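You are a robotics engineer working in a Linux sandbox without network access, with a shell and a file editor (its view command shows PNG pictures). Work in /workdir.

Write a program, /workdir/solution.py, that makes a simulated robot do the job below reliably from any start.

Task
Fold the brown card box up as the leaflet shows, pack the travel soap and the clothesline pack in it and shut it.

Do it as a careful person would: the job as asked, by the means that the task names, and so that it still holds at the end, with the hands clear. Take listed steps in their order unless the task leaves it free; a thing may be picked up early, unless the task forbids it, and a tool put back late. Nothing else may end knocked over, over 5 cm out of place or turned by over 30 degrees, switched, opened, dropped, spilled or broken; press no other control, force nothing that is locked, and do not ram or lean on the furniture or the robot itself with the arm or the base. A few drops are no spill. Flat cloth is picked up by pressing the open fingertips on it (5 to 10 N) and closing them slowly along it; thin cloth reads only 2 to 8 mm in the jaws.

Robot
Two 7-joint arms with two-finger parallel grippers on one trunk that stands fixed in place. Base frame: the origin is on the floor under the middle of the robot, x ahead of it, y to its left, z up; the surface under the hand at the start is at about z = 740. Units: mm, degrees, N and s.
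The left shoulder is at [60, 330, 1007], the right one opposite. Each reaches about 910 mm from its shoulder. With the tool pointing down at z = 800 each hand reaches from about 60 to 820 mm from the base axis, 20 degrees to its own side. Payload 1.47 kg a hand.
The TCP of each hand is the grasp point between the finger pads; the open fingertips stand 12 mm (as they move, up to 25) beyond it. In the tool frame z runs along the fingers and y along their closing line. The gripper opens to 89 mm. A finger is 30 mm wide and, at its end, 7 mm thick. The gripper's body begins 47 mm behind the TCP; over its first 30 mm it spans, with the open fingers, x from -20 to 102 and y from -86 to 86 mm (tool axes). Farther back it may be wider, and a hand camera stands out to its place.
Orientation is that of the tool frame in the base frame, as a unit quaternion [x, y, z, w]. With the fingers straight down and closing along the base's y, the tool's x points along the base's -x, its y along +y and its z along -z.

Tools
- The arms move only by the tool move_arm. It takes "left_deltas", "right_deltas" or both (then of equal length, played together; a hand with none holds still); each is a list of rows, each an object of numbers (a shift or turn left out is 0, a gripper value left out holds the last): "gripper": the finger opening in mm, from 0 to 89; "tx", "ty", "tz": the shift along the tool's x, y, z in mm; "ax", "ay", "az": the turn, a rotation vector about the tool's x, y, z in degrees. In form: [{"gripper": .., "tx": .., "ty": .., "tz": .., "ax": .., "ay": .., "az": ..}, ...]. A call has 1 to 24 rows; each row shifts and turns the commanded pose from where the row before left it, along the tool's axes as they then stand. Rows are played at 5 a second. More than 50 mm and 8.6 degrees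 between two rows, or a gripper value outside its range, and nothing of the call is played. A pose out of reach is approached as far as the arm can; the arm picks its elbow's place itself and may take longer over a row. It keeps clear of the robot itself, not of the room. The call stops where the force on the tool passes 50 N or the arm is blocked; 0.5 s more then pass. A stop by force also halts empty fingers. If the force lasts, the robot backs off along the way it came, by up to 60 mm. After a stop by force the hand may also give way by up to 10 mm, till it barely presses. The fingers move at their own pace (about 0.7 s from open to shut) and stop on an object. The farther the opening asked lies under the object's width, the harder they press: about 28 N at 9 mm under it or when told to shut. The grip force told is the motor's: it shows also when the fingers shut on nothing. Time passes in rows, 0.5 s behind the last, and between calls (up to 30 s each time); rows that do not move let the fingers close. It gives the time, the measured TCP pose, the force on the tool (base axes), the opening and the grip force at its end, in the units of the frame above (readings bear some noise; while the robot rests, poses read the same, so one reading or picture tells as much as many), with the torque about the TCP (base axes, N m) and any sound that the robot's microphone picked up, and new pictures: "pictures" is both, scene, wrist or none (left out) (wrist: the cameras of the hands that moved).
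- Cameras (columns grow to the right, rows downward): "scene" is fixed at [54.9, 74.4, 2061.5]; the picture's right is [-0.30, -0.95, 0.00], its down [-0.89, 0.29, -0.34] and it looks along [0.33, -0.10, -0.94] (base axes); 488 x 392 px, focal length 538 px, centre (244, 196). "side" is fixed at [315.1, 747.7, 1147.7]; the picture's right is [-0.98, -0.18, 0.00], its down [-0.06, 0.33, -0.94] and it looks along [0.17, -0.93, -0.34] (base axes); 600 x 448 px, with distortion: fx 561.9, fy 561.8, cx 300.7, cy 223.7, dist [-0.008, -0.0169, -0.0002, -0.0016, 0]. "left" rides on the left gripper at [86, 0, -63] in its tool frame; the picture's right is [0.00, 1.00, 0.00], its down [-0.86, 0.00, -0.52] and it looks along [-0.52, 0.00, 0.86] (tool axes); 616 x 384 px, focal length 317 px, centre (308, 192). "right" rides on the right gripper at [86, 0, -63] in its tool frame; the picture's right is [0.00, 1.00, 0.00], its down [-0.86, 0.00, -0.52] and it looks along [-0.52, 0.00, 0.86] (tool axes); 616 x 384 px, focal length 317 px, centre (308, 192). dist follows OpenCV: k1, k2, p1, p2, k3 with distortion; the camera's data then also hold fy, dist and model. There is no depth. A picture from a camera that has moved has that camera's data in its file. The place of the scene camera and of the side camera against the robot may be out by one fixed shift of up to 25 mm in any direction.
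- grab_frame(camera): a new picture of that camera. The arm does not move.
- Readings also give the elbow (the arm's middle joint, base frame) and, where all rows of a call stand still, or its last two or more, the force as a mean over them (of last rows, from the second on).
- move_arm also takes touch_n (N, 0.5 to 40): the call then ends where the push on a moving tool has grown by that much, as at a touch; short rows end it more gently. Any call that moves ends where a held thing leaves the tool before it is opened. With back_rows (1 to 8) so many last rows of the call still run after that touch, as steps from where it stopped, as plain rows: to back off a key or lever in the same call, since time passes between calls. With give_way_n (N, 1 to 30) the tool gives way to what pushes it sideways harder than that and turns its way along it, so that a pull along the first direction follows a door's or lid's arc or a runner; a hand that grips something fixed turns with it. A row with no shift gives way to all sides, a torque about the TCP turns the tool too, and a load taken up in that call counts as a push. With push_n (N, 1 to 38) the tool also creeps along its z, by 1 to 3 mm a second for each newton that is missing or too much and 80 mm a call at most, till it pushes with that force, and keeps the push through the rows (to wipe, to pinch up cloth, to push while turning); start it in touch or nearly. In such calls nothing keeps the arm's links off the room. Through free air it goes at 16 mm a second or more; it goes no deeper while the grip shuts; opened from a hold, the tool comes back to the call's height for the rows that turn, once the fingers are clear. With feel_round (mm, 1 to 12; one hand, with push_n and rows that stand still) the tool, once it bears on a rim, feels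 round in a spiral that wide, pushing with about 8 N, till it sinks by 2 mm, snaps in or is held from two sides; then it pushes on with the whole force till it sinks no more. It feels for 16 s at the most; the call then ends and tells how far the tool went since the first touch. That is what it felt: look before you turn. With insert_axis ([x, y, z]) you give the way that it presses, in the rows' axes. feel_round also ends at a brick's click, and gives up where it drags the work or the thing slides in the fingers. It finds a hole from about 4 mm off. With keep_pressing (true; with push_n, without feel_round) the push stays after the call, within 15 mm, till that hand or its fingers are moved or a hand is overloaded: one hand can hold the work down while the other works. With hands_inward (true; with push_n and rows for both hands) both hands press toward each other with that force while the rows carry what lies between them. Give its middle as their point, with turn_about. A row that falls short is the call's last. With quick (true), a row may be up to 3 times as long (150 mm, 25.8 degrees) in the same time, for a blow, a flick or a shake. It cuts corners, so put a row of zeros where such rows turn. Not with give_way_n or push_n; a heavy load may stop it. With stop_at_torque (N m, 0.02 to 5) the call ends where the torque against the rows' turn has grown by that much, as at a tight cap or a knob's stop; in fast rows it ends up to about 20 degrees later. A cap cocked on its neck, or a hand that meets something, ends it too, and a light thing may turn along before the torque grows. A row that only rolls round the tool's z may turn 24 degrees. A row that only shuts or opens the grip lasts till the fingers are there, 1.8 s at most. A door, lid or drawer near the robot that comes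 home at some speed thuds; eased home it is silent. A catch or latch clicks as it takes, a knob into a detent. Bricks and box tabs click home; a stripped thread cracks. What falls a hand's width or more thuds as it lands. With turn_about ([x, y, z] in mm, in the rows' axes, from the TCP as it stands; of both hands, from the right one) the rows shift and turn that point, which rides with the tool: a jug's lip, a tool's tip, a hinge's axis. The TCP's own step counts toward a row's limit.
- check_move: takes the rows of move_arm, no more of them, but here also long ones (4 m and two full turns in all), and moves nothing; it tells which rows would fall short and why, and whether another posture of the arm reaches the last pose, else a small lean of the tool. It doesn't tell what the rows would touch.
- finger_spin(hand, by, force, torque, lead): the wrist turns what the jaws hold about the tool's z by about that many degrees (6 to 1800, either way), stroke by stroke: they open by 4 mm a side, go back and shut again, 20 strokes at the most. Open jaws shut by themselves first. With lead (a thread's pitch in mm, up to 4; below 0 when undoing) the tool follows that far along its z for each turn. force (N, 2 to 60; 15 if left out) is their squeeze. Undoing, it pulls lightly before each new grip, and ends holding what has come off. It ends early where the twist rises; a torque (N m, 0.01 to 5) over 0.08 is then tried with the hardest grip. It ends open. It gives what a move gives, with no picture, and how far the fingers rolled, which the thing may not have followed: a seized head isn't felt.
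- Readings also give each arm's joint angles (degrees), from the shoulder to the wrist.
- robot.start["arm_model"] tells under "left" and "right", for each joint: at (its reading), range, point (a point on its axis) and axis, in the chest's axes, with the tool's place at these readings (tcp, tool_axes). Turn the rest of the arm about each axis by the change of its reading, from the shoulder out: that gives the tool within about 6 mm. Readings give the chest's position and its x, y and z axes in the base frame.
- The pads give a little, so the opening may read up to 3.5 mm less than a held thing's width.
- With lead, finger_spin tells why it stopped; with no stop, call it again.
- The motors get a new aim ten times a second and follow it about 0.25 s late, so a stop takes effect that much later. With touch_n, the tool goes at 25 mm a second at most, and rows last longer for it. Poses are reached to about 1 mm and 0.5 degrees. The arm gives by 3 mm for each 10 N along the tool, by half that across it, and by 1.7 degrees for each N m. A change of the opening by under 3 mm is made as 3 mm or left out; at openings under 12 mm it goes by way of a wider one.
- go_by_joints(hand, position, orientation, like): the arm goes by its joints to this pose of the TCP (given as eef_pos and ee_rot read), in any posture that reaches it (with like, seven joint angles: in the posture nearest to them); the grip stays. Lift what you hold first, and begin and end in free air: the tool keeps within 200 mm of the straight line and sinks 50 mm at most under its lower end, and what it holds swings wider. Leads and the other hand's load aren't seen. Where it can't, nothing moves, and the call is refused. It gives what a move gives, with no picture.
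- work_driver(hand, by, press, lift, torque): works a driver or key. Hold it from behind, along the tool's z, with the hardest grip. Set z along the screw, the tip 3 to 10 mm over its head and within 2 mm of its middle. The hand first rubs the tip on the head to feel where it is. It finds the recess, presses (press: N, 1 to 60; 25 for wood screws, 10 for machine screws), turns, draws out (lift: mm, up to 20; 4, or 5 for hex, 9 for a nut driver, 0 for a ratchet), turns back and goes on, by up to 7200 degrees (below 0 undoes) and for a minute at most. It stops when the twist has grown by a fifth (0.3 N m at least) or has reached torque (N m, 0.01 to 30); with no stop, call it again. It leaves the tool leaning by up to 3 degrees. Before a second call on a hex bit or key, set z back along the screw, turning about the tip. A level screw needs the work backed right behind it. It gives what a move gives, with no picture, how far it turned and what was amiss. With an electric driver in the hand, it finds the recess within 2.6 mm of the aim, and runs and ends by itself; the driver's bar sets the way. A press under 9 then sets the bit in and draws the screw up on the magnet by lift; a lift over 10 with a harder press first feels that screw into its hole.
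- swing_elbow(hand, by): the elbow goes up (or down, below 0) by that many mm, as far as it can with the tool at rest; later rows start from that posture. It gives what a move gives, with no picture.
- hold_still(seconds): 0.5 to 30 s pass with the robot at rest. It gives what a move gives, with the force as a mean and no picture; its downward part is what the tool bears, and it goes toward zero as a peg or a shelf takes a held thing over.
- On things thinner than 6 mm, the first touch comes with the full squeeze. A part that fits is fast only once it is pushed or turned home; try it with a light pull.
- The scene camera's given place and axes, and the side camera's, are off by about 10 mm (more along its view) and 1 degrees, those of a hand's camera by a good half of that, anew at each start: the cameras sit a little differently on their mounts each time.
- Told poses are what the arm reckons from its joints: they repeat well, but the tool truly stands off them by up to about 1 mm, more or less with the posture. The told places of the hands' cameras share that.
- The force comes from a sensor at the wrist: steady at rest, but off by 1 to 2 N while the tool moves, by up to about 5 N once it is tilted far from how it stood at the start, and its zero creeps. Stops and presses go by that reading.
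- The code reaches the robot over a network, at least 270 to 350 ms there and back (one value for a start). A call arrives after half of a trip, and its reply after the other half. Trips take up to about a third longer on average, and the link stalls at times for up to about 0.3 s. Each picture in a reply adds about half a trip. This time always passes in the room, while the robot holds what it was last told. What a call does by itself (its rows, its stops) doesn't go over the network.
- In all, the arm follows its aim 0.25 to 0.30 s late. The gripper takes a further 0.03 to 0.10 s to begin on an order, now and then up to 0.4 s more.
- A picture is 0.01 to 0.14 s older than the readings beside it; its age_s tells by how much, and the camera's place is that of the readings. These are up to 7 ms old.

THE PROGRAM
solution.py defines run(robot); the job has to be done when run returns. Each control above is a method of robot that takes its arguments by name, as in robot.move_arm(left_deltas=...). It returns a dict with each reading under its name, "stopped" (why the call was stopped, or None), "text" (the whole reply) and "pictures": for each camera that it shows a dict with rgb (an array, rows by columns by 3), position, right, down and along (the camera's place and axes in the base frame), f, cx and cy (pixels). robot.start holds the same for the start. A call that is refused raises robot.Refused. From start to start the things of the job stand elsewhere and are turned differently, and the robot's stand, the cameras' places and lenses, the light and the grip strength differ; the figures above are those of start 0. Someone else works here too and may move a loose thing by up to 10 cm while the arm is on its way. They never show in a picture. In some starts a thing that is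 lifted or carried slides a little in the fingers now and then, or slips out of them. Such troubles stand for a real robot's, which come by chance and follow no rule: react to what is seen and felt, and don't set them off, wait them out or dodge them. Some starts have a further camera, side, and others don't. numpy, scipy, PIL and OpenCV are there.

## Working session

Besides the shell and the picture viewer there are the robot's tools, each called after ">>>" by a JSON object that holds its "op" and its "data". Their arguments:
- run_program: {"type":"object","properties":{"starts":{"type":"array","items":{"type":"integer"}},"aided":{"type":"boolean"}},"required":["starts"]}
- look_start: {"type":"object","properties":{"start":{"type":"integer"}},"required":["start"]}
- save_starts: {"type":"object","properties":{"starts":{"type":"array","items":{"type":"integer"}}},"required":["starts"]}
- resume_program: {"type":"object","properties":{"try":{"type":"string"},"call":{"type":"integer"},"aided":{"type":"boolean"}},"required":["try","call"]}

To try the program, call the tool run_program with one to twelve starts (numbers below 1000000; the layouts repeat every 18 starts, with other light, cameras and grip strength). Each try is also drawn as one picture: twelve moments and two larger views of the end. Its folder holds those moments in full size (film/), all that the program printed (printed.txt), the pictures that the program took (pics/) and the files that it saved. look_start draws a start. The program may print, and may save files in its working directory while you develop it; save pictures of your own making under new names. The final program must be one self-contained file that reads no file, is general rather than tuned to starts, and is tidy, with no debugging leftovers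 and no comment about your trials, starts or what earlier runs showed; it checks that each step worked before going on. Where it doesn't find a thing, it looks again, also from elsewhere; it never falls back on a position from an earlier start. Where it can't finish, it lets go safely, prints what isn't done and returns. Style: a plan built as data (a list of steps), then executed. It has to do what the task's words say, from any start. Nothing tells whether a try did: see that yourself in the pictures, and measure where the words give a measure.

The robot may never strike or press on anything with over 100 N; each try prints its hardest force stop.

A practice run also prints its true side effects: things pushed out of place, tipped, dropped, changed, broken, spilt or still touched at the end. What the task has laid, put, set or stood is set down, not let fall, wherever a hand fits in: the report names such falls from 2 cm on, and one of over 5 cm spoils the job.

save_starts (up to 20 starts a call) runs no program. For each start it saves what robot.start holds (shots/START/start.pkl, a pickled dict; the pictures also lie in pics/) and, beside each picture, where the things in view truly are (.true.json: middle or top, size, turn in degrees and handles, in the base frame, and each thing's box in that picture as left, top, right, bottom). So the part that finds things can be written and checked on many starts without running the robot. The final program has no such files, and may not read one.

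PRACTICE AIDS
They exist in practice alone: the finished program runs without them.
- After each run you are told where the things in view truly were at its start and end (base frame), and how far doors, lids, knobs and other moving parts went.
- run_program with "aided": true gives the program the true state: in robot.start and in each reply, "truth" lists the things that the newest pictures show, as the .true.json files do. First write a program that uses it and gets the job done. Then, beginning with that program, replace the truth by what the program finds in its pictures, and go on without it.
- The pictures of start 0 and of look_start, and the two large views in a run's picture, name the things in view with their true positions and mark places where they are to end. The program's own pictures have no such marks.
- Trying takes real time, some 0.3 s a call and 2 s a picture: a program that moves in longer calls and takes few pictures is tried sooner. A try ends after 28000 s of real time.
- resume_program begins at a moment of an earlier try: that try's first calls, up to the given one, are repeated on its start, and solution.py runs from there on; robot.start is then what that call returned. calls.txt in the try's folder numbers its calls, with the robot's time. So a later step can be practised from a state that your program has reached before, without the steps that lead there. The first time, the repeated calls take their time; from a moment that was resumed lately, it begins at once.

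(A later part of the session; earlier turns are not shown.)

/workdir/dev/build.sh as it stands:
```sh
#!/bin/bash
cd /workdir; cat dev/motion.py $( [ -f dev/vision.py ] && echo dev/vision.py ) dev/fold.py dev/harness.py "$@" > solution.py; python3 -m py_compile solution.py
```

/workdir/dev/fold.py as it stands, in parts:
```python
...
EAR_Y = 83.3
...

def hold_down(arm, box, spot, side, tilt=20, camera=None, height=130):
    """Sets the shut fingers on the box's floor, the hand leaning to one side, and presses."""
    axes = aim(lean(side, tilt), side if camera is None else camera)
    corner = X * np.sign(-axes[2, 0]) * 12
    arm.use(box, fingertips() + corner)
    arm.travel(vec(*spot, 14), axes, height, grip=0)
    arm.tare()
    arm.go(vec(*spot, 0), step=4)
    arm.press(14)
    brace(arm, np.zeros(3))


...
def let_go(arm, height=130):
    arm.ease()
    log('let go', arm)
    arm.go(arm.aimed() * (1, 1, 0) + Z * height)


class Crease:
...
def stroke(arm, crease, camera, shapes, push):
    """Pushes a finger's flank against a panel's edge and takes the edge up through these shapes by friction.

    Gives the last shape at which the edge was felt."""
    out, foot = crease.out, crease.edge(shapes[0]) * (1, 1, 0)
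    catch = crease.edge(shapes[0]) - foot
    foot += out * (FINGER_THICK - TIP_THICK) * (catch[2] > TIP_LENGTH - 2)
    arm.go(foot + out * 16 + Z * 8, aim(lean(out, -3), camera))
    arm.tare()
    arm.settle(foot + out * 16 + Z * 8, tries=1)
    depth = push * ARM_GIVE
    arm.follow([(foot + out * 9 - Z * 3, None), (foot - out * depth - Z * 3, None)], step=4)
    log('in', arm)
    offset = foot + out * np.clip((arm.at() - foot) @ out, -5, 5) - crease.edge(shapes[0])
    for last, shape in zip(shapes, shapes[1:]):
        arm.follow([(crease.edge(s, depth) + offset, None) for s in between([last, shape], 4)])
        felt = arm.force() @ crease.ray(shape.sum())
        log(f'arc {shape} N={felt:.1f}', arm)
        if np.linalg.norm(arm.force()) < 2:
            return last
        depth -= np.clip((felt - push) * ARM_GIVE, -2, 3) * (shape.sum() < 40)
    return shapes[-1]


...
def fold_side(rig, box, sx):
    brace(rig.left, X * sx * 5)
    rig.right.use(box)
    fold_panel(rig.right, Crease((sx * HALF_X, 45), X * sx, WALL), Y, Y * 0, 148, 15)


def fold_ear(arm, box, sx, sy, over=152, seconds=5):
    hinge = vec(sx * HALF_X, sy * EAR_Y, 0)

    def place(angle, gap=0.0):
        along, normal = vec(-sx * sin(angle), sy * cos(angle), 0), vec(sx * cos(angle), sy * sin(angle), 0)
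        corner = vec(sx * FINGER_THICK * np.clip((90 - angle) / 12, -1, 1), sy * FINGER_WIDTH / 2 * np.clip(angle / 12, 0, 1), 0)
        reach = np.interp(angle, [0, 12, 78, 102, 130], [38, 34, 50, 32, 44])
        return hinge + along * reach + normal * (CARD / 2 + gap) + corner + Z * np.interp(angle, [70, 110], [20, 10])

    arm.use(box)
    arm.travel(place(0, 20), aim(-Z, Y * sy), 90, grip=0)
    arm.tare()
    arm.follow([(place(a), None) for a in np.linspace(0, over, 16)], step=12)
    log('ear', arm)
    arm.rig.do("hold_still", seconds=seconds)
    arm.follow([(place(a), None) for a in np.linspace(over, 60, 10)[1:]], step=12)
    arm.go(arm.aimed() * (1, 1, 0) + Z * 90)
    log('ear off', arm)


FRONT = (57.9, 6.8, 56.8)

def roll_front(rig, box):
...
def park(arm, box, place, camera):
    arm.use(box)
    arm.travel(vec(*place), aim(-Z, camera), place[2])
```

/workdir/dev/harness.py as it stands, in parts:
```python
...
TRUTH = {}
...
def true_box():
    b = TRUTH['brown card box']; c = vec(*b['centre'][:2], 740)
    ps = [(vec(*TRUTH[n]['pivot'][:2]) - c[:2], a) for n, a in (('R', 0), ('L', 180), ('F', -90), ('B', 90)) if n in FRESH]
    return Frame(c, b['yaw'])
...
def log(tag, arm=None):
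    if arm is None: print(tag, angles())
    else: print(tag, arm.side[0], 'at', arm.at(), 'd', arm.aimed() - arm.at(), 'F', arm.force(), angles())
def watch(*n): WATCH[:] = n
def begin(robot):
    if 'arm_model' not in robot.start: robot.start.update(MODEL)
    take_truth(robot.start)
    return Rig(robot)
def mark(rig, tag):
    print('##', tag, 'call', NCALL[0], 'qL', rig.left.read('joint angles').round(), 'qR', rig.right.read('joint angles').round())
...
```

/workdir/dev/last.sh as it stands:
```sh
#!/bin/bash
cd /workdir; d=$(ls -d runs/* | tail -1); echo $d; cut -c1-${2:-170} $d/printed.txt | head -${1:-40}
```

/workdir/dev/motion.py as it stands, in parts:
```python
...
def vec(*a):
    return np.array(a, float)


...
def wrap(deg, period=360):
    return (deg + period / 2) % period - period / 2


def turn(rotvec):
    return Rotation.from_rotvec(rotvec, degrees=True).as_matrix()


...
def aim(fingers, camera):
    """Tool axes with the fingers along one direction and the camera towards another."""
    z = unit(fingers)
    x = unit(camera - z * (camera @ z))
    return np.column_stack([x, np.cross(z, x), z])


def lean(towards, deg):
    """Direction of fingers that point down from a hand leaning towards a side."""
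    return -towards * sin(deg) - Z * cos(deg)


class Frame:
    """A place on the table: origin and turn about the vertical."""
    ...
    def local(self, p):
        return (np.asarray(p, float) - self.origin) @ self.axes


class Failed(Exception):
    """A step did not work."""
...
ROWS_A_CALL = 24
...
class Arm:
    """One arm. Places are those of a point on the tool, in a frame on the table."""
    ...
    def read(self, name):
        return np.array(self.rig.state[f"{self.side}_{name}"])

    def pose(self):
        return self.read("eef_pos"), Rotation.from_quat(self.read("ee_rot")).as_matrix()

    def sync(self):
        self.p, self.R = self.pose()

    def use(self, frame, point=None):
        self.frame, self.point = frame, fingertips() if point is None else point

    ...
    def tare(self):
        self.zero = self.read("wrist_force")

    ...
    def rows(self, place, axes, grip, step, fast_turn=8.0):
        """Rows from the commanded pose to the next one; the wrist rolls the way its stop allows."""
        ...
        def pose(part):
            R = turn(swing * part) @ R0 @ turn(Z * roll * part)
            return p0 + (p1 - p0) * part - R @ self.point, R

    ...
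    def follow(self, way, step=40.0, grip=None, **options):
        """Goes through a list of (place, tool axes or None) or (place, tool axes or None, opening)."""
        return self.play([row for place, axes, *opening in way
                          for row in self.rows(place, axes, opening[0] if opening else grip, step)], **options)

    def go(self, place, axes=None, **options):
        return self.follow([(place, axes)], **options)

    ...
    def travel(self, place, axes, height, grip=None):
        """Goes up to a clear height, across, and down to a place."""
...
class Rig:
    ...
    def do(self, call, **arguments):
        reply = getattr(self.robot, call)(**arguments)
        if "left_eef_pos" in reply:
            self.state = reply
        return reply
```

View /workdir/view/a.png

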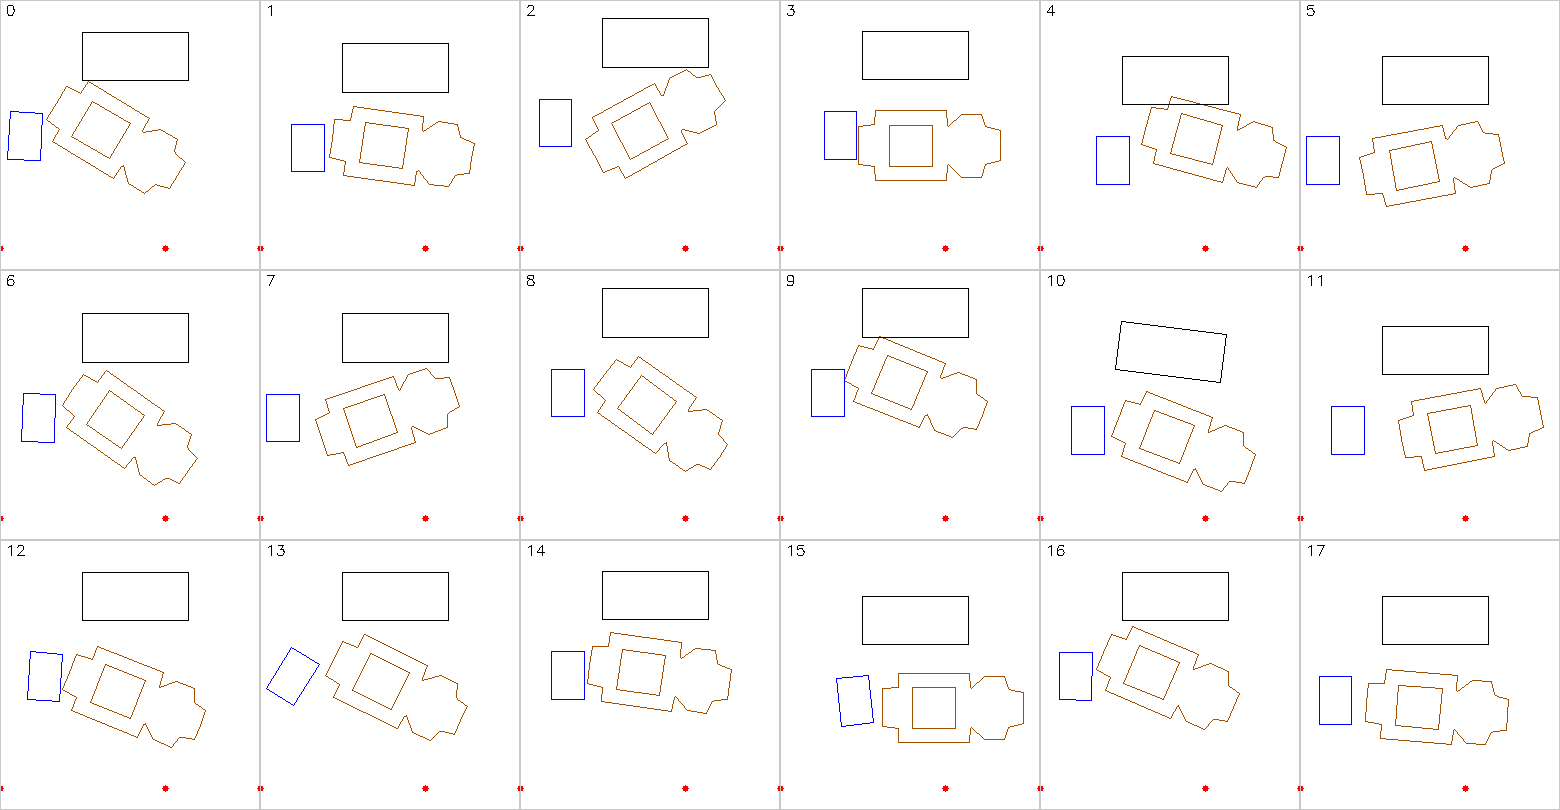

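```bash
cd /workdir && python3 - <<'EOF'
s = open('dev/motion.py').read()
s += '''
    def together(self, left_way, right_way):
        """Both hands go through their lists of (place, tool axes) in step, one row to each."""
        both = [[arm.rows(place, axes, None, np.inf)[0] for place, axes in way]
                for arm, way in ((self.left, left_way), (self.right, right_way))]
        for i in range(0, len(left_way), ROWS_A_CALL):
            reply = self.do("move_arm", left_deltas=both[0][i:i + ROWS_A_CALL], right_deltas=both[1][i:i + ROWS_A_CALL])
            if reply["stopped"]:
                self.left.sync()
                self.right.sync()
                raise Failed(f"the arms were stopped: {reply['stopped']}")
'''
open('dev/motion.py','w').write(s)

s = open('dev/fold.py').read()
s = s.replace('''def hold_down(''', '''def drag(rig, box, goal, spots, height=130):
    """Both hands press on the card and slide it over the table from one place to another."""
    hands = list(zip((rig.left, rig.right), spots, (-Y, Y)))
    for arm, spot, camera in hands:
        arm.use(box)
        arm.travel(vec(*spot, 14), aim(-Z, camera), height, grip=0)
        arm.tare()
    shift, yaw = box.local(goal.origin), wrap(goal.yaw - box.yaw)
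    count = int(np.ceil(max(np.linalg.norm(shift) / 8, abs(yaw) / 2, 1)))
    moves = [(0, 6), (0, 1), (0, -4), (0, -4)] + [(i / count, -4) for i in range(count + 1)] + [(1, -4), (1, 0), (1, 5), (1, 20)]
    rig.together(*[[(turn(Z * yaw * part) @ vec(*spot, z) + shift * part, turn(Z * yaw * part) @ aim(-Z, camera))
                    for part, z in moves[:-3]] for _, spot, camera in hands])
    log('dragged', rig.left); log('dragged', rig.right)
    rig.together(*[[(turn(Z * yaw * part) @ vec(*spot, z) + shift * part, turn(Z * yaw * part) @ aim(-Z, camera))
                    for part, z in moves[-3:]] for _, spot, camera in hands])
    for arm, _, _ in hands:
        arm.shift(Z * (height - 20))


def hold_down(''', 1)
s = s.replace("arm.follow([(foot + out * 9 - Z * 3, None), (foot - out * depth - Z * 3, None)], step=4)",
 "arm.follow([(foot + out * 12 - Z * 5, None)] * 2 + [(foot - out * depth - Z * 5, None)], step=4)")
s = s.replace("arm.travel(place(0, 20), aim(-Z, Y * sy), 90, grip=0)", "arm.travel(place(0, 20), aim(lean(Y * sy, 12), Y * sy), 90, grip=0)")
s = s.replace("arm.follow([(place(a), None) for a in np.linspace(over, 60, 10)[1:]], step=12)",
 "arm.follow([(place(a) * (1, 1, 0) + Z * 10, None) for a in np.linspace(over, 65, 10)[1:]], step=12)")
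s = s.replace('''FRONT = (''', '''def seat_ear(arm, box, sx, sy):
    """Presses a folded ear down on the floor, which draws its side upright."""
    arm.use(box)
    arm.travel(vec(sx * 52, sy * (EAR_Y + 2), 85), aim(-Z, Y * sy), 90, grip=0)
    arm.tare()
    arm.go(vec(sx * 48, sy * (EAR_Y + 2), 55), step=5)
    log('seat', arm)
    arm.go(vec(sx * 52, sy * (EAR_Y + 2), 90), step=6)
    log('seat off', arm)


FRONT = (''', 1)
open('dev/fold.py','w').write(s)

s = open('dev/harness.py').read()
s = s.replace("def watch(*n)", '''DATA = []
_play = Arm.play
def play(self, rows, **o):
    r = _play(self, rows, **o)
    if not o:
        p, R = self.pose()
        DATA.append(dict(side=self.side, q=self.read('joint angles'), cp=self.p.copy(), cR=self.R.copy(), p=p, R=R, F=self.read('wrist_force'), T=self.read('wrist_torque'), zero=self.zero.copy(), w=self.read('width')))
        pickle.dump(DATA, open('data.pkl', 'wb'))
    return r
Arm.play = play
def watch(*n)''')
open('dev/harness.py','w').write(s)
EOF
cat > dev/t1.py <<'EOF'
def run(robot):
    rig = begin(robot); L, R = rig.left, rig.right
    box = true_box(); tray = TRUTH['blue goods tray']['centre']
    goal = Frame((np.clip(490, tray[0] - 10, tray[0] + 55), min(-150, tray[1] - 320), 740), 180)
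    print('goal', goal.origin)
    drag(rig, box, goal, [(0, -175), (0, 170)])
    park(R, goal, (60, 250, 200), Y)
    rig.do('grab_frame', camera='scene'); log('after drag'); box = true_box()
    hold_down(L, box, (0, -30), -Y, 25)
    watch('R', 'L')
    fold_side(rig, box, 1); mark(rig, 'side1')
    fold_side(rig, true_box(), -1); mark(rig, 'side2')
    watch('R', 'L', 'rb', 'lb', 'rf', 'lf')
    fold_ear(R, true_box(), -1, 1)
    fold_ear(R, true_box(), 1, 1)
    let_go(L)
    park(L, box, (0, -160, 150), -Y)
    rig.do('grab_frame', camera='scene')
    hold_down(R, true_box(), (0, 40), Y)
    fold_ear(L, true_box(), -1, -1)
    fold_ear(L, true_box(), 1, -1)
    seat_ear(L, true_box(), 1, -1)
    seat_ear(L, true_box(), -1, -1); mark(rig, 'ears')
    watch('R', 'L', 'rf', 'lf', 'F', 'T', 'I')
    roll_front(rig, true_box())
EOF
dev/build.sh dev/t1.py
```

```text
(no output)
```

>>> {"op": "run_program", "data": {"starts": [16], "aided": true}}

```text
start 16: the program crashed; ended at 81 s after 40 calls; force stops 1, the hardest at 50 N; side effects: kit box is still touched; picture: runs/020_start16/film.png
truly, at the start (base frame, mm): brown card box middle [521.0, -115.0, 741.0], turned 157.0 degrees; travel soap middle [462.0, 189.0, 753.0], turned -91.0 degrees; brown card box inside top [520.0, -117.0, 743.0], turned 157.0 degrees; clothesline pack middle [552.0, 189.0, 753.0], turned -91.0 degrees; brown card box right side middle [419.0, -71.0, 741.0], turned to -0.0 degrees (shut 90.0, open 0.0); brown card box right back ear middle [375.0, -175.0, 741.0], turned to 0.0 degrees (shut 90.0, open 0.0); brown card box back wall middle [475.0, -222.0, 741.0], turned to -0.0 degrees (shut 90.0, open 0.0); blue goods tray middle [507.0, 189.0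, 746.0], turned -91.0 degrees; brown card box right front ear middle [464.0, 32.0, 741.0], turned to -0.0 degrees (shut 90.0, open 0.0); brown card box front wall middle [567.0, -9.0, 741.0], turned to -0.0 degrees (shut 90.0, open 0.0); brown card box left side middle [622.0, -159.0, 741.0], turned to -0.0 degrees (shut 90.0, open 0.0); brown card box right lid wing middle [338.0, -286.0, 741.0], turned to 0.0 degrees (shut 90.0, open 0.0); brown card box left back ear middle [577.0, -263.0, 741.0], turned to 0.0 degrees (shut 90.0, open 0.0); brown card box lid middle [431.0, -323.0, 741.0], turned to 0.0 degrees (shut 90.0, open 0.0); brown card box inner wall middle [593.0, 50.0, 741.0], turned to -0.0 degrees (shut 90.0, open 0.0); brown card box wall top middle [580.0, 21.0, 741.0], turned to -0.0 degrees (shut 90.0, open 0.0)
truly, at the end (base frame, mm): brown card box middle [511.0, -146.0, 742.0], turned 179.0 degrees; travel soap middle [462.0, 189.0, 753.0], turned -91.0 degrees; brown card box inside top [511.0, -148.0, 743.0], turned 179.0 degrees; clothesline pack middle [552.0, 189.0, 753.0], turned -91.0 degrees; brown card box right side middle [401.0, -145.0, 743.0], turned to 3.3 degrees (shut 90.0, open 0.0); brown card box right back ear middle [399.0, -257.0, 743.0], turned to 0.0 degrees (shut 90.0, open 0.0); brown card box front wall middle [513.0, -31.0, 742.0], turned to 0.1 degrees (shut 90.0, open 0.0); brown card box wall top middle [514.0, 2.0, 742.0], turned to -0.0 degrees (shut 90.0, open 0.0); brown card box left side middle [622.0, -148.0, 742.0], turned to 0.0 degrees (shut 90.0, open 0.0); brown card box right front ear middle [403.0, -32.0, 743.0], turned to 0.0 degrees (shut 90.0, open 0.0); brown card box left front ear middle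 [624.0, -36.0, 742.0], turned to 0.0 degrees (shut 90.0, open 0.0); brown card box back wall middle [509.0, -262.0, 742.0], turned to -0.0 degrees (shut 90.0, open 0.0); brown card box inner wall middle [514.0, 34.0, 742.0], turned to 0.0 degrees (shut 90.0, open 0.0); brown card box left back ear middle [620.0, -261.0, 742.0], turned to 0.0 degrees (shut 90.0, open 0.0); brown card box right lid wing middle [408.0, -375.0, 742.0], turned to 0.1 degrees (shut 90.0, open 0.0); brown card box lid middle [508.0, -373.0, 741.0], turned to -0.0 degrees (shut 90.0, open 0.0)
truly, parts that move: brown card box right side turns from 90 (shut) to 0 (open) degrees: -0 at the start, -0 to 16.6 on the way, 3.3 at the end; brown card box right back ear turns from 90 (shut) to 0 (open) degrees: 0 at the start, 0 to 0 on the way, 0 at the end; brown card box back wall turns from 90 (shut) to 0 (open) degrees: -0 at the start, -0 to -0 on the way, -0 at the end; brown card box right front ear turns from 90 (shut) to 0 (open) degrees: -0 at the start, -0 to -0 on the way, 0 at the end; brown card box front wall turns from 90 (shut) to 0 (open) degrees: -0 at the start, -0 to 0.1 on the way, 0.1 at the end; brown card box left side turns from 90 (shut) to 0 (open) degrees: -0 at the start, -0 to -0 on the way, 0 at the end; brown card box right lid wing turns from 90 (shut) to 0 (open) degrees: 0 at the start, 0 to 0.1 on the way, 0.1 at the end; brown card box left back ear turns from 90 (shut) to 0 (open) degrees: 0 at the start, 0 to 0 on the way, 0 at the end
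.3] d [-6.5  0.9  3.1] F [ 9.7 -3.6  0.2] R=0 L=0 box 508,-147,177
arc [12.] N=9.5 r at [133.3  45.2   1.9] d [-7.2 -0.2  3.4] F [ 9.8 -2.1 -0.2] R=2 L=0 box 509,-147,178
arc [22.] N=10.3 r at [131.1  46.    8.8] d [-8.8 -1.   4.3] F [11.4 -1.8 -0.7] R=9 L=0 box 509,-147,178
arc [34.] N=11.3 r at [127.   47.   16.8] d [-10.1  -2.    4.7] F [13.5  1.6  0.2] R=17 L=0 box 511,-147,179
   >> stops so far: 1, the hardest at 50 N
   >> stopped in row 4 (left hand): the force on the tool passed its limit at 50 N (the readings are from after the stop); the commanded pose is now the measured one
Traceback (most recent call last):
  File "solution.py", line 537, in run
    fold_side(rig, box, 1); mark(rig, 'side1')
    ~~~~~~~~~^^^^^^^^^^^^^
  File "solution.py", line 425, in fold_side
    fold_panel(rig.right, Crease((sx * HALF_X, 45), X * sx, WALL), Y, Y * 0, 148, 15)
    ~~~~~~~~~~^^^^^^^^^^^^^^^^^^^^^^^^^^^^^^^^^^^^^^^^^^^^^^^^^^^^^^^^^^^^^^^^^^^^^^^
  File "solution.py", line 413, in fold_panel
    lift_edge(arm, crease, camera, [12, 22, 34, 47, 60])
    ~~~~~~~~~^^^^^^^^^^^^^^^^^^^^^^^^^^^^^^^^^^^^^^^^^^^
  File "solution.py", line 402, in lift_edge
    felt = stroke(arm, crease, camera, [rest, first] + [s for s in shapes if s.sum() > first.sum() + 3], push)
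  File "solution.py", line 384, in stroke
    arm.follow([(crease.edge(s, depth) + offset, None) for s in between([last, shape], 4)])
    ~~~~~~~~~~^^^^^^^^^^^^^^^^^^^^^^^^^^^^^^^^^^^^^^^^^^^^^^^^^^^^^^^^^^^^^^^^^^^^^^^^^^^^^
  File "solution.py", line 202, in follow
    return self.play([row for place, axes, *opening in way
           ~~~~~~~~~^^^^^^^^^^^^^^^^^^^^^^^^^^^^^^^^^^^^^^
  File "solution.py", line 512, in play
    r = _play(self, rows, **o)
  File "solution.py", line 197, in play
    raise Failed(f"the {self.side} arm fell short: {reply['stopped'] or 'out of reach'}")
<run_path>.Failed: the right arm fell short: stopped in row 4 (left hand): the force on the tool passed its limit at 50 N (the readings are from after the stop); the commanded pose is now the measured one
```

```bash
cd /workdir && dev/last.sh 36 140 | grep -v brace
```

```text
runs/020_start16
goal [ 497. -150.  740.]
dragged l at [  72.2 -122.6    3.1] d [ 4.6  3.1 -7.1] F [-5.  -3.3 10.5]  box 506,-145,175
dragged r at [-58.2 194.6   2.6] d [ 0.2  3.5 -6.6] F [ 6.2 -1.2 14.5]  box 506,-145,175
after drag  box 505,-146,176
in r at [138.3  43.9  -0.2] d [-6.2  1.1 -4.8] F [14.6 -0.2 18.1] R=-0 L=0 box 506,-147,176
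arc [4.] N=9.1 r at [137.5  44.2   0.6] d [-6.8  0.8  2.9] F [ 9.1 -2.7 -0.2] R=1 L=0 box 506,-147,176
arc [12.] N=9.8 r at [135.7  45.6   6.8] d [-7.6 -0.6  3.4] F [10.2 -2.  -0.6] R=7 L=0 box 506,-147,176
arc [22.] N=10.4 r at [133.7  46.1  13.4] d [-9.1 -1.1  4.5] F [11.5 -0.3 -0.8] R=14 L=0 box 507,-147,176
arc [34.] N=-0.0 r at [120.2  44.9  26.1] d [-0.8  0.1  0.3] F [-0.   0.1  0. ] R=0 L=0 box 508,-147,177
off r at [162.1  44.6  25.6] d [-0.6  0.4  0.7] F [-0.1  0.1  0. ] R=0 L=0 box 508,-147,177
in r at [135.6  43.7  -0.2] d [-3.8  1.3 -4.8] F [11.3 -0.5 18.2] R=0 L=0 box 508,-147,177
arc [8.8] N=9.6 r at [134.3  44.1  -0.3] d [-6.5  0.9  3.1] F [ 9.7 -3.6  0.2] R=0 L=0 box 508,-147,177
arc [12.] N=9.5 r at [133.3  45.2   1.9] d [-7.2 -0.2  3.4] F [ 9.8 -2.1 -0.2] R=2 L=0 box 509,-147,178
arc [22.] N=10.3 r at [131.1  46.    8.8] d [-8.8 -1.   4.3] F [11.4 -1.8 -0.7] R=9 L=0 box 509,-147,178
arc [34.] N=11.3 r at [127.   47.   16.8] d [-10.1  -2.    4.7] F [13.5  1.6  0.2] R=17 L=0 box 511,-147,179
   >> stops so far: 1, the hardest at 50 N
   >> stopped in row 4 (left hand): the force on the tool passed its limit at 50 N (the readings are from after the stop); the commanded pos
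Traceback (most recent call last):
  File "solution.py", line 537, in run
    fold_side(rig, box, 1); mark(rig, 'side1')
    ~~~~~~~~~^^^^^^^^^^^^^
  File "solution.py", line 425, in fold_side
    fold_panel(rig.right, Crease((sx * HALF_X, 45), X * sx, WALL), Y, Y * 0, 148, 15)
    ~~~~~~~~~~^^^^^^^^^^^^^^^^^^^^^^^^^^^^^^^^^^^^^^^^^^^^^^^^^^^^^^^^^^^^^^^^^^^^^^^
  File "solution.py", line 413, in fold_panel
    lift_edge(arm, crease, camera, [12, 22, 34, 47, 60])
    ~~~~~~~~~^^^^^^^^^^^^^^^^^^^^^^^^^^^^^^^^^^^^^^^^^^^
  File "solution.py", line 402, in lift_edge
```

```bash
cd /workdir; ls dev runs; cat dev/motion.py
```

```text
dev:
build.sh
e1.py
e2.py
e3.py
e4.py
e5.py
e6.py
e7.py
e8.py
fold.py
harness.py
last.sh
layouts.py
lib0.py
lib1.py
motion.py
rect.py
t1.py
t2.py

runs:
002_start12
003_start10
004_start1
005_start1
006_start1
007_start1
008_start14
009_start14
010_start14
011_start14
012_start14
013_start14
014_start14
015_start14
016_start14
017_start14
018_start14
019_start14
020_start16
import cv2
import numpy as np
from scipy.spatial.transform import Rotation

# ---------------------------------------------------------------- geometry


def vec(*a):
    return np.array(a, float)


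def unit(v):
    return np.asarray(v, float) / np.linalg.norm(v)


def sin(deg):
    return np.sin(np.radians(deg))


def cos(deg):
    return np.cos(np.radians(deg))


def atan(y, x):
    return np.degrees(np.arctan2(y, x))


def wrap(deg, period=360):
    return (deg + period / 2) % period - period / 2


def turn(rotvec):
    return Rotation.from_rotvec(rotvec, degrees=True).as_matrix()


def rotvec(R):
    return Rotation.from_matrix(R).as_rotvec(degrees=True)


X, Y, Z = np.eye(3)


def aim(fingers, camera):
    """Tool axes with the fingers along one direction and the camera towards another."""
    z = unit(fingers)
    x = unit(camera - z * (camera @ z))
    return np.column_stack([x, np.cross(z, x), z])


def lean(towards, deg):
    """Direction of fingers that point down from a hand leaning towards a side."""
    return -towards * sin(deg) - Z * cos(deg)


class Frame:
    """A place on the table: origin and turn about the vertical."""

    def __init__(self, origin, yaw):
        self.origin, self.yaw, self.axes = np.array(origin, float), float(yaw), turn(Z * yaw)

    def world(self, p):
        return self.origin + np.asarray(p, float) @ self.axes.T

    def local(self, p):
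        return (np.asarray(p, float) - self.origin) @ self.axes


class Failed(Exception):
    """A step did not work."""


# ---------------------------------------------------------------- the arms

FINGER_WIDTH, TIP_THICK, TIP_LENGTH, FINGER_THICK = 30.0, 7.0, 10.5, 13.0
CAMERA_AT, CAMERA_ALONG = vec(86, 0, -63), vec(-0.518, 0, 0.855)
ROWS_A_CALL = 24
ARM_GIVE = 0.65     # mm that a fingertip gives way for each newton


def fingertips(opening=0.0):
    """The point between the fingertips in the tool frame; the linkage moves it as the jaws open."""
    return vec(0, 0, np.sqrt(55 ** 2 - (opening / 2 - 9) ** 2) - 29.9)


class Chain:
    """Kinematics of one arm."""

    def __init__(self, start, side):
        model = start["arm_model"][side]
        origin, axes = np.array(start["chest position"]), np.array(start["chest axes"]).T
        self.zero = np.array(model["at"])
        self.points = np.array(model["point"]) @ axes.T + origin
        self.axes = np.array([unit(a) for a in model["axis"]]) @ axes.T
        self.tcp = axes @ model["tcp"] + origin
        self.tool = turn(rotvec(axes @ np.array(model["tool_axes"]).T))

    def forward(self, q):
        R, t, points, axes = np.eye(3), np.zeros(3), [], []
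        for point, axis, step in zip(self.points, self.axes, turn(self.axes * (q - self.zero)[:, None])):
            points.append(R @ point + t)
            axes.append(R @ axis)
            t, R = t + R @ (point - step @ point), R @ step
        return R @ self.tcp + t, R @ self.tool, np.array(points), np.array(axes)

    def inverse(self, p, R, q, steps=8):
        """Joints near q for a pose, drawn towards an upright elbow; the last joint may run past its stop."""
        q = np.array(q, float)
        for _ in range(steps):
            at, tool, points, axes = self.forward(q)
            J = np.vstack([np.cross(axes, at - points).T / 300, axes.T])
            back = J.T @ np.linalg.inv(J @ J.T + 1e-3 * np.eye(6))
            dq = back @ np.r_[(p - at) / 300, np.radians(rotvec(R @ tool.T))]
            dq -= (np.eye(7) - back @ J) @ (np.radians(q) * vec(0, 0, 0.3, 0, 0.1, 0, 0))
            q += np.degrees(dq * min(1, 0.4 / max(np.abs(dq).max(), 1e-9)))
        return q


class Arm:
    """One arm. Places are those of a point on the tool, in a frame on the table."""

    def __init__(self, rig, side):
        self.rig, self.side, self.sign = rig, side, 1 if side == "left" else -1
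        self.chain = Chain(rig.start, side)
        self.frame, self.point = Frame((0, 0, 0), 0), fingertips()
        self.zero, self.preload = np.zeros(3), np.zeros(3)
        self.sync()

    def read(self, name):
        return np.array(self.rig.state[f"{self.side}_{name}"])

    def pose(self):
        return self.read("eef_pos"), Rotation.from_quat(self.read("ee_rot")).as_matrix()

    def sync(self):
        self.p, self.R = self.pose()

    def use(self, frame, point=None):
        self.frame, self.point = frame, fingertips() if point is None else point

    def at(self):
        p, R = self.pose()
        return self.frame.local(p + R @ self.point)

    def aimed(self):
        return self.frame.local(self.p + self.R @ self.point)

    def axes(self):
        return self.frame.axes.T @ self.R

    def tare(self):
        self.zero = self.read("wrist_force")

    def force(self):
        """The force on the tool since the last tare."""
        return (self.read("wrist_force") - self.zero) @ self.frame.axes

    def rows(self, place, axes, grip, step, fast_turn=8.0):
        """Rows from the commanded pose to the next one; the wrist rolls the way its stop allows."""
        R0, p0 = self.R, self.p + self.R @ self.point
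        R1, p1 = R0 if axes is None else self.frame.axes @ axes, self.frame.world(place)
        normal = np.cross(R0[:, 2], R1[:, 2])
        swing = normal * atan(np.linalg.norm(normal), R0[:, 2] @ R1[:, 2]) / max(np.linalg.norm(normal), 1e-9)
        rest = (turn(swing) @ R0).T @ R1
        roll = atan(rest[1, 0], rest[0, 0])

        def pose(part):
            R = turn(swing * part) @ R0 @ turn(Z * roll * part)
            return p0 + (p1 - p0) * part - R @ self.point, R

        if abs(roll) > 30:
            q = self.read("joint angles")
            for part in np.linspace(0, 1, 7)[1:]:
                q = self.chain.inverse(*pose(part), q)
            if abs(q[6]) > 180:
                roll += 360 * np.sign(q[6]) * self.sign
        count = int(np.ceil(max(np.linalg.norm(p1 - p0) / step, np.hypot(np.linalg.norm(swing), roll) / fast_turn, 1)))
        rows = []
        for i in range(1, count + 1):
            p, R = pose(i / count)
            values = np.r_[self.R.T @ (p - self.p), rotvec(self.R.T @ R)]
            rows.append(dict(zip(("tx", "ty", "tz", "ax", "ay", "az"), map(float, values))))
            if grip is not None:
                rows[-1]["gripper"] = float(grip)
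            self.p, self.R = p, R
        return rows

    def play(self, rows, **options):
        """Plays rows; tells whether a touch that was asked for ended them."""
        for i in range(0, len(rows), ROWS_A_CALL):
            reply = self.rig.do("move_arm", **{f"{self.side}_deltas": rows[i:i + ROWS_A_CALL]}, **options)
            if reply["stopped"] or "out of reach" in reply["text"]:
                short = np.linalg.norm(self.pose()[0] - self.p)
                self.sync()
                if reply["stopped"] and "as was asked" in reply["stopped"]:
                    return True
                if reply["stopped"] or short > 6:
                    raise Failed(f"the {self.side} arm fell short: {reply['stopped'] or 'out of reach'}")
        return False

    def follow(self, way, step=40.0, grip=None, **options):
        """Goes through a list of (place, tool axes or None) or (place, tool axes or None, opening)."""
        return self.play([row for place, axes, *opening in way
                          for row in self.rows(place, axes, opening[0] if opening else grip, step)], **options)

    def go(self, place, axes=None, **options):
        return self.follow([(place, axes)], **options)

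    def shift(self, by, **options):
        return self.go(self.aimed() + by, **options)

    def grip(self, opening):
        self.play([{"gripper": float(opening)}])

    def travel(self, place, axes, height, grip=None):
        """Goes up to a clear height, across, and down to a place."""
        self.sync()
        here, over = self.aimed(), vec(place[0], place[1], max(height, place[2]))
        if here[2] < height - 5:
            self.go(vec(here[0], here[1], height))
        self.go(over, axes, grip=grip)
        self.sync()
        self.go(place, axes)

    def settle(self, place, tries=2, within=0.8, only=(1, 1, 1)):
        """Corrects the command till the tool, loaded or not, stands at a place."""
        for _ in range(tries):
            miss = (place - self.at()) * only
            if np.linalg.norm(miss) < within:
                break
            self.shift(miss * min(1, 10 / np.linalg.norm(miss)), step=4)

    def press(self, newtons, shift=(0, 0, 0), rows=5):
        """Presses straight down, and goes on pressing while the other hand works."""
        step = dict(zip(("tx", "ty", "tz"), map(float, self.R.T @ self.frame.axes @ shift / rows)))
        self.play([step] * rows + [{}] * 2, push_n=float(newtons), keep_pressing=True,
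                  insert_axis=[float(v) for v in -self.R[2]])
        self.preload = self.preload + shift
        self.sync()

    def ease(self):
        """Takes a press back the way it was built up, so that nothing is dragged."""
        self.sync()
        self.follow([(self.aimed() - self.preload + Z * self.force()[2] * ARM_GIVE, None),
                     (self.aimed() - self.preload + Z * (self.force()[2] * ARM_GIVE + 15), None)], step=6)
        self.preload = np.zeros(3)
        self.sync()


class Rig:
    """The robot, its latest readings and the sounds heard."""

    def __init__(self, robot):
        self.robot, self.start, self.state = robot, robot.start, robot.start
        self.left, self.right = Arm(self, "left"), Arm(self, "right")

    def do(self, call, **arguments):
        reply = getattr(self.robot, call)(**arguments)
        if "left_eef_pos" in reply:
            self.state = reply
        return reply

    def together(self, left_way, right_way):
        """Both hands go through their lists of (place, tool axes) in step, one row to each."""
        both = [[arm.rows(place, axes, None, np.inf)[0] for place, axes in way]
                for arm, way in ((self.left, left_way), (self.right, right_way))]
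        for i in range(0, len(left_way), ROWS_A_CALL):
            reply = self.do("move_arm", left_deltas=both[0][i:i + ROWS_A_CALL], right_deltas=both[1][i:i + ROWS_A_CALL])
            if reply["stopped"]:
                self.left.sync()
                self.right.sync()
                raise Failed(f"the arms were stopped: {reply['stopped']}")
```

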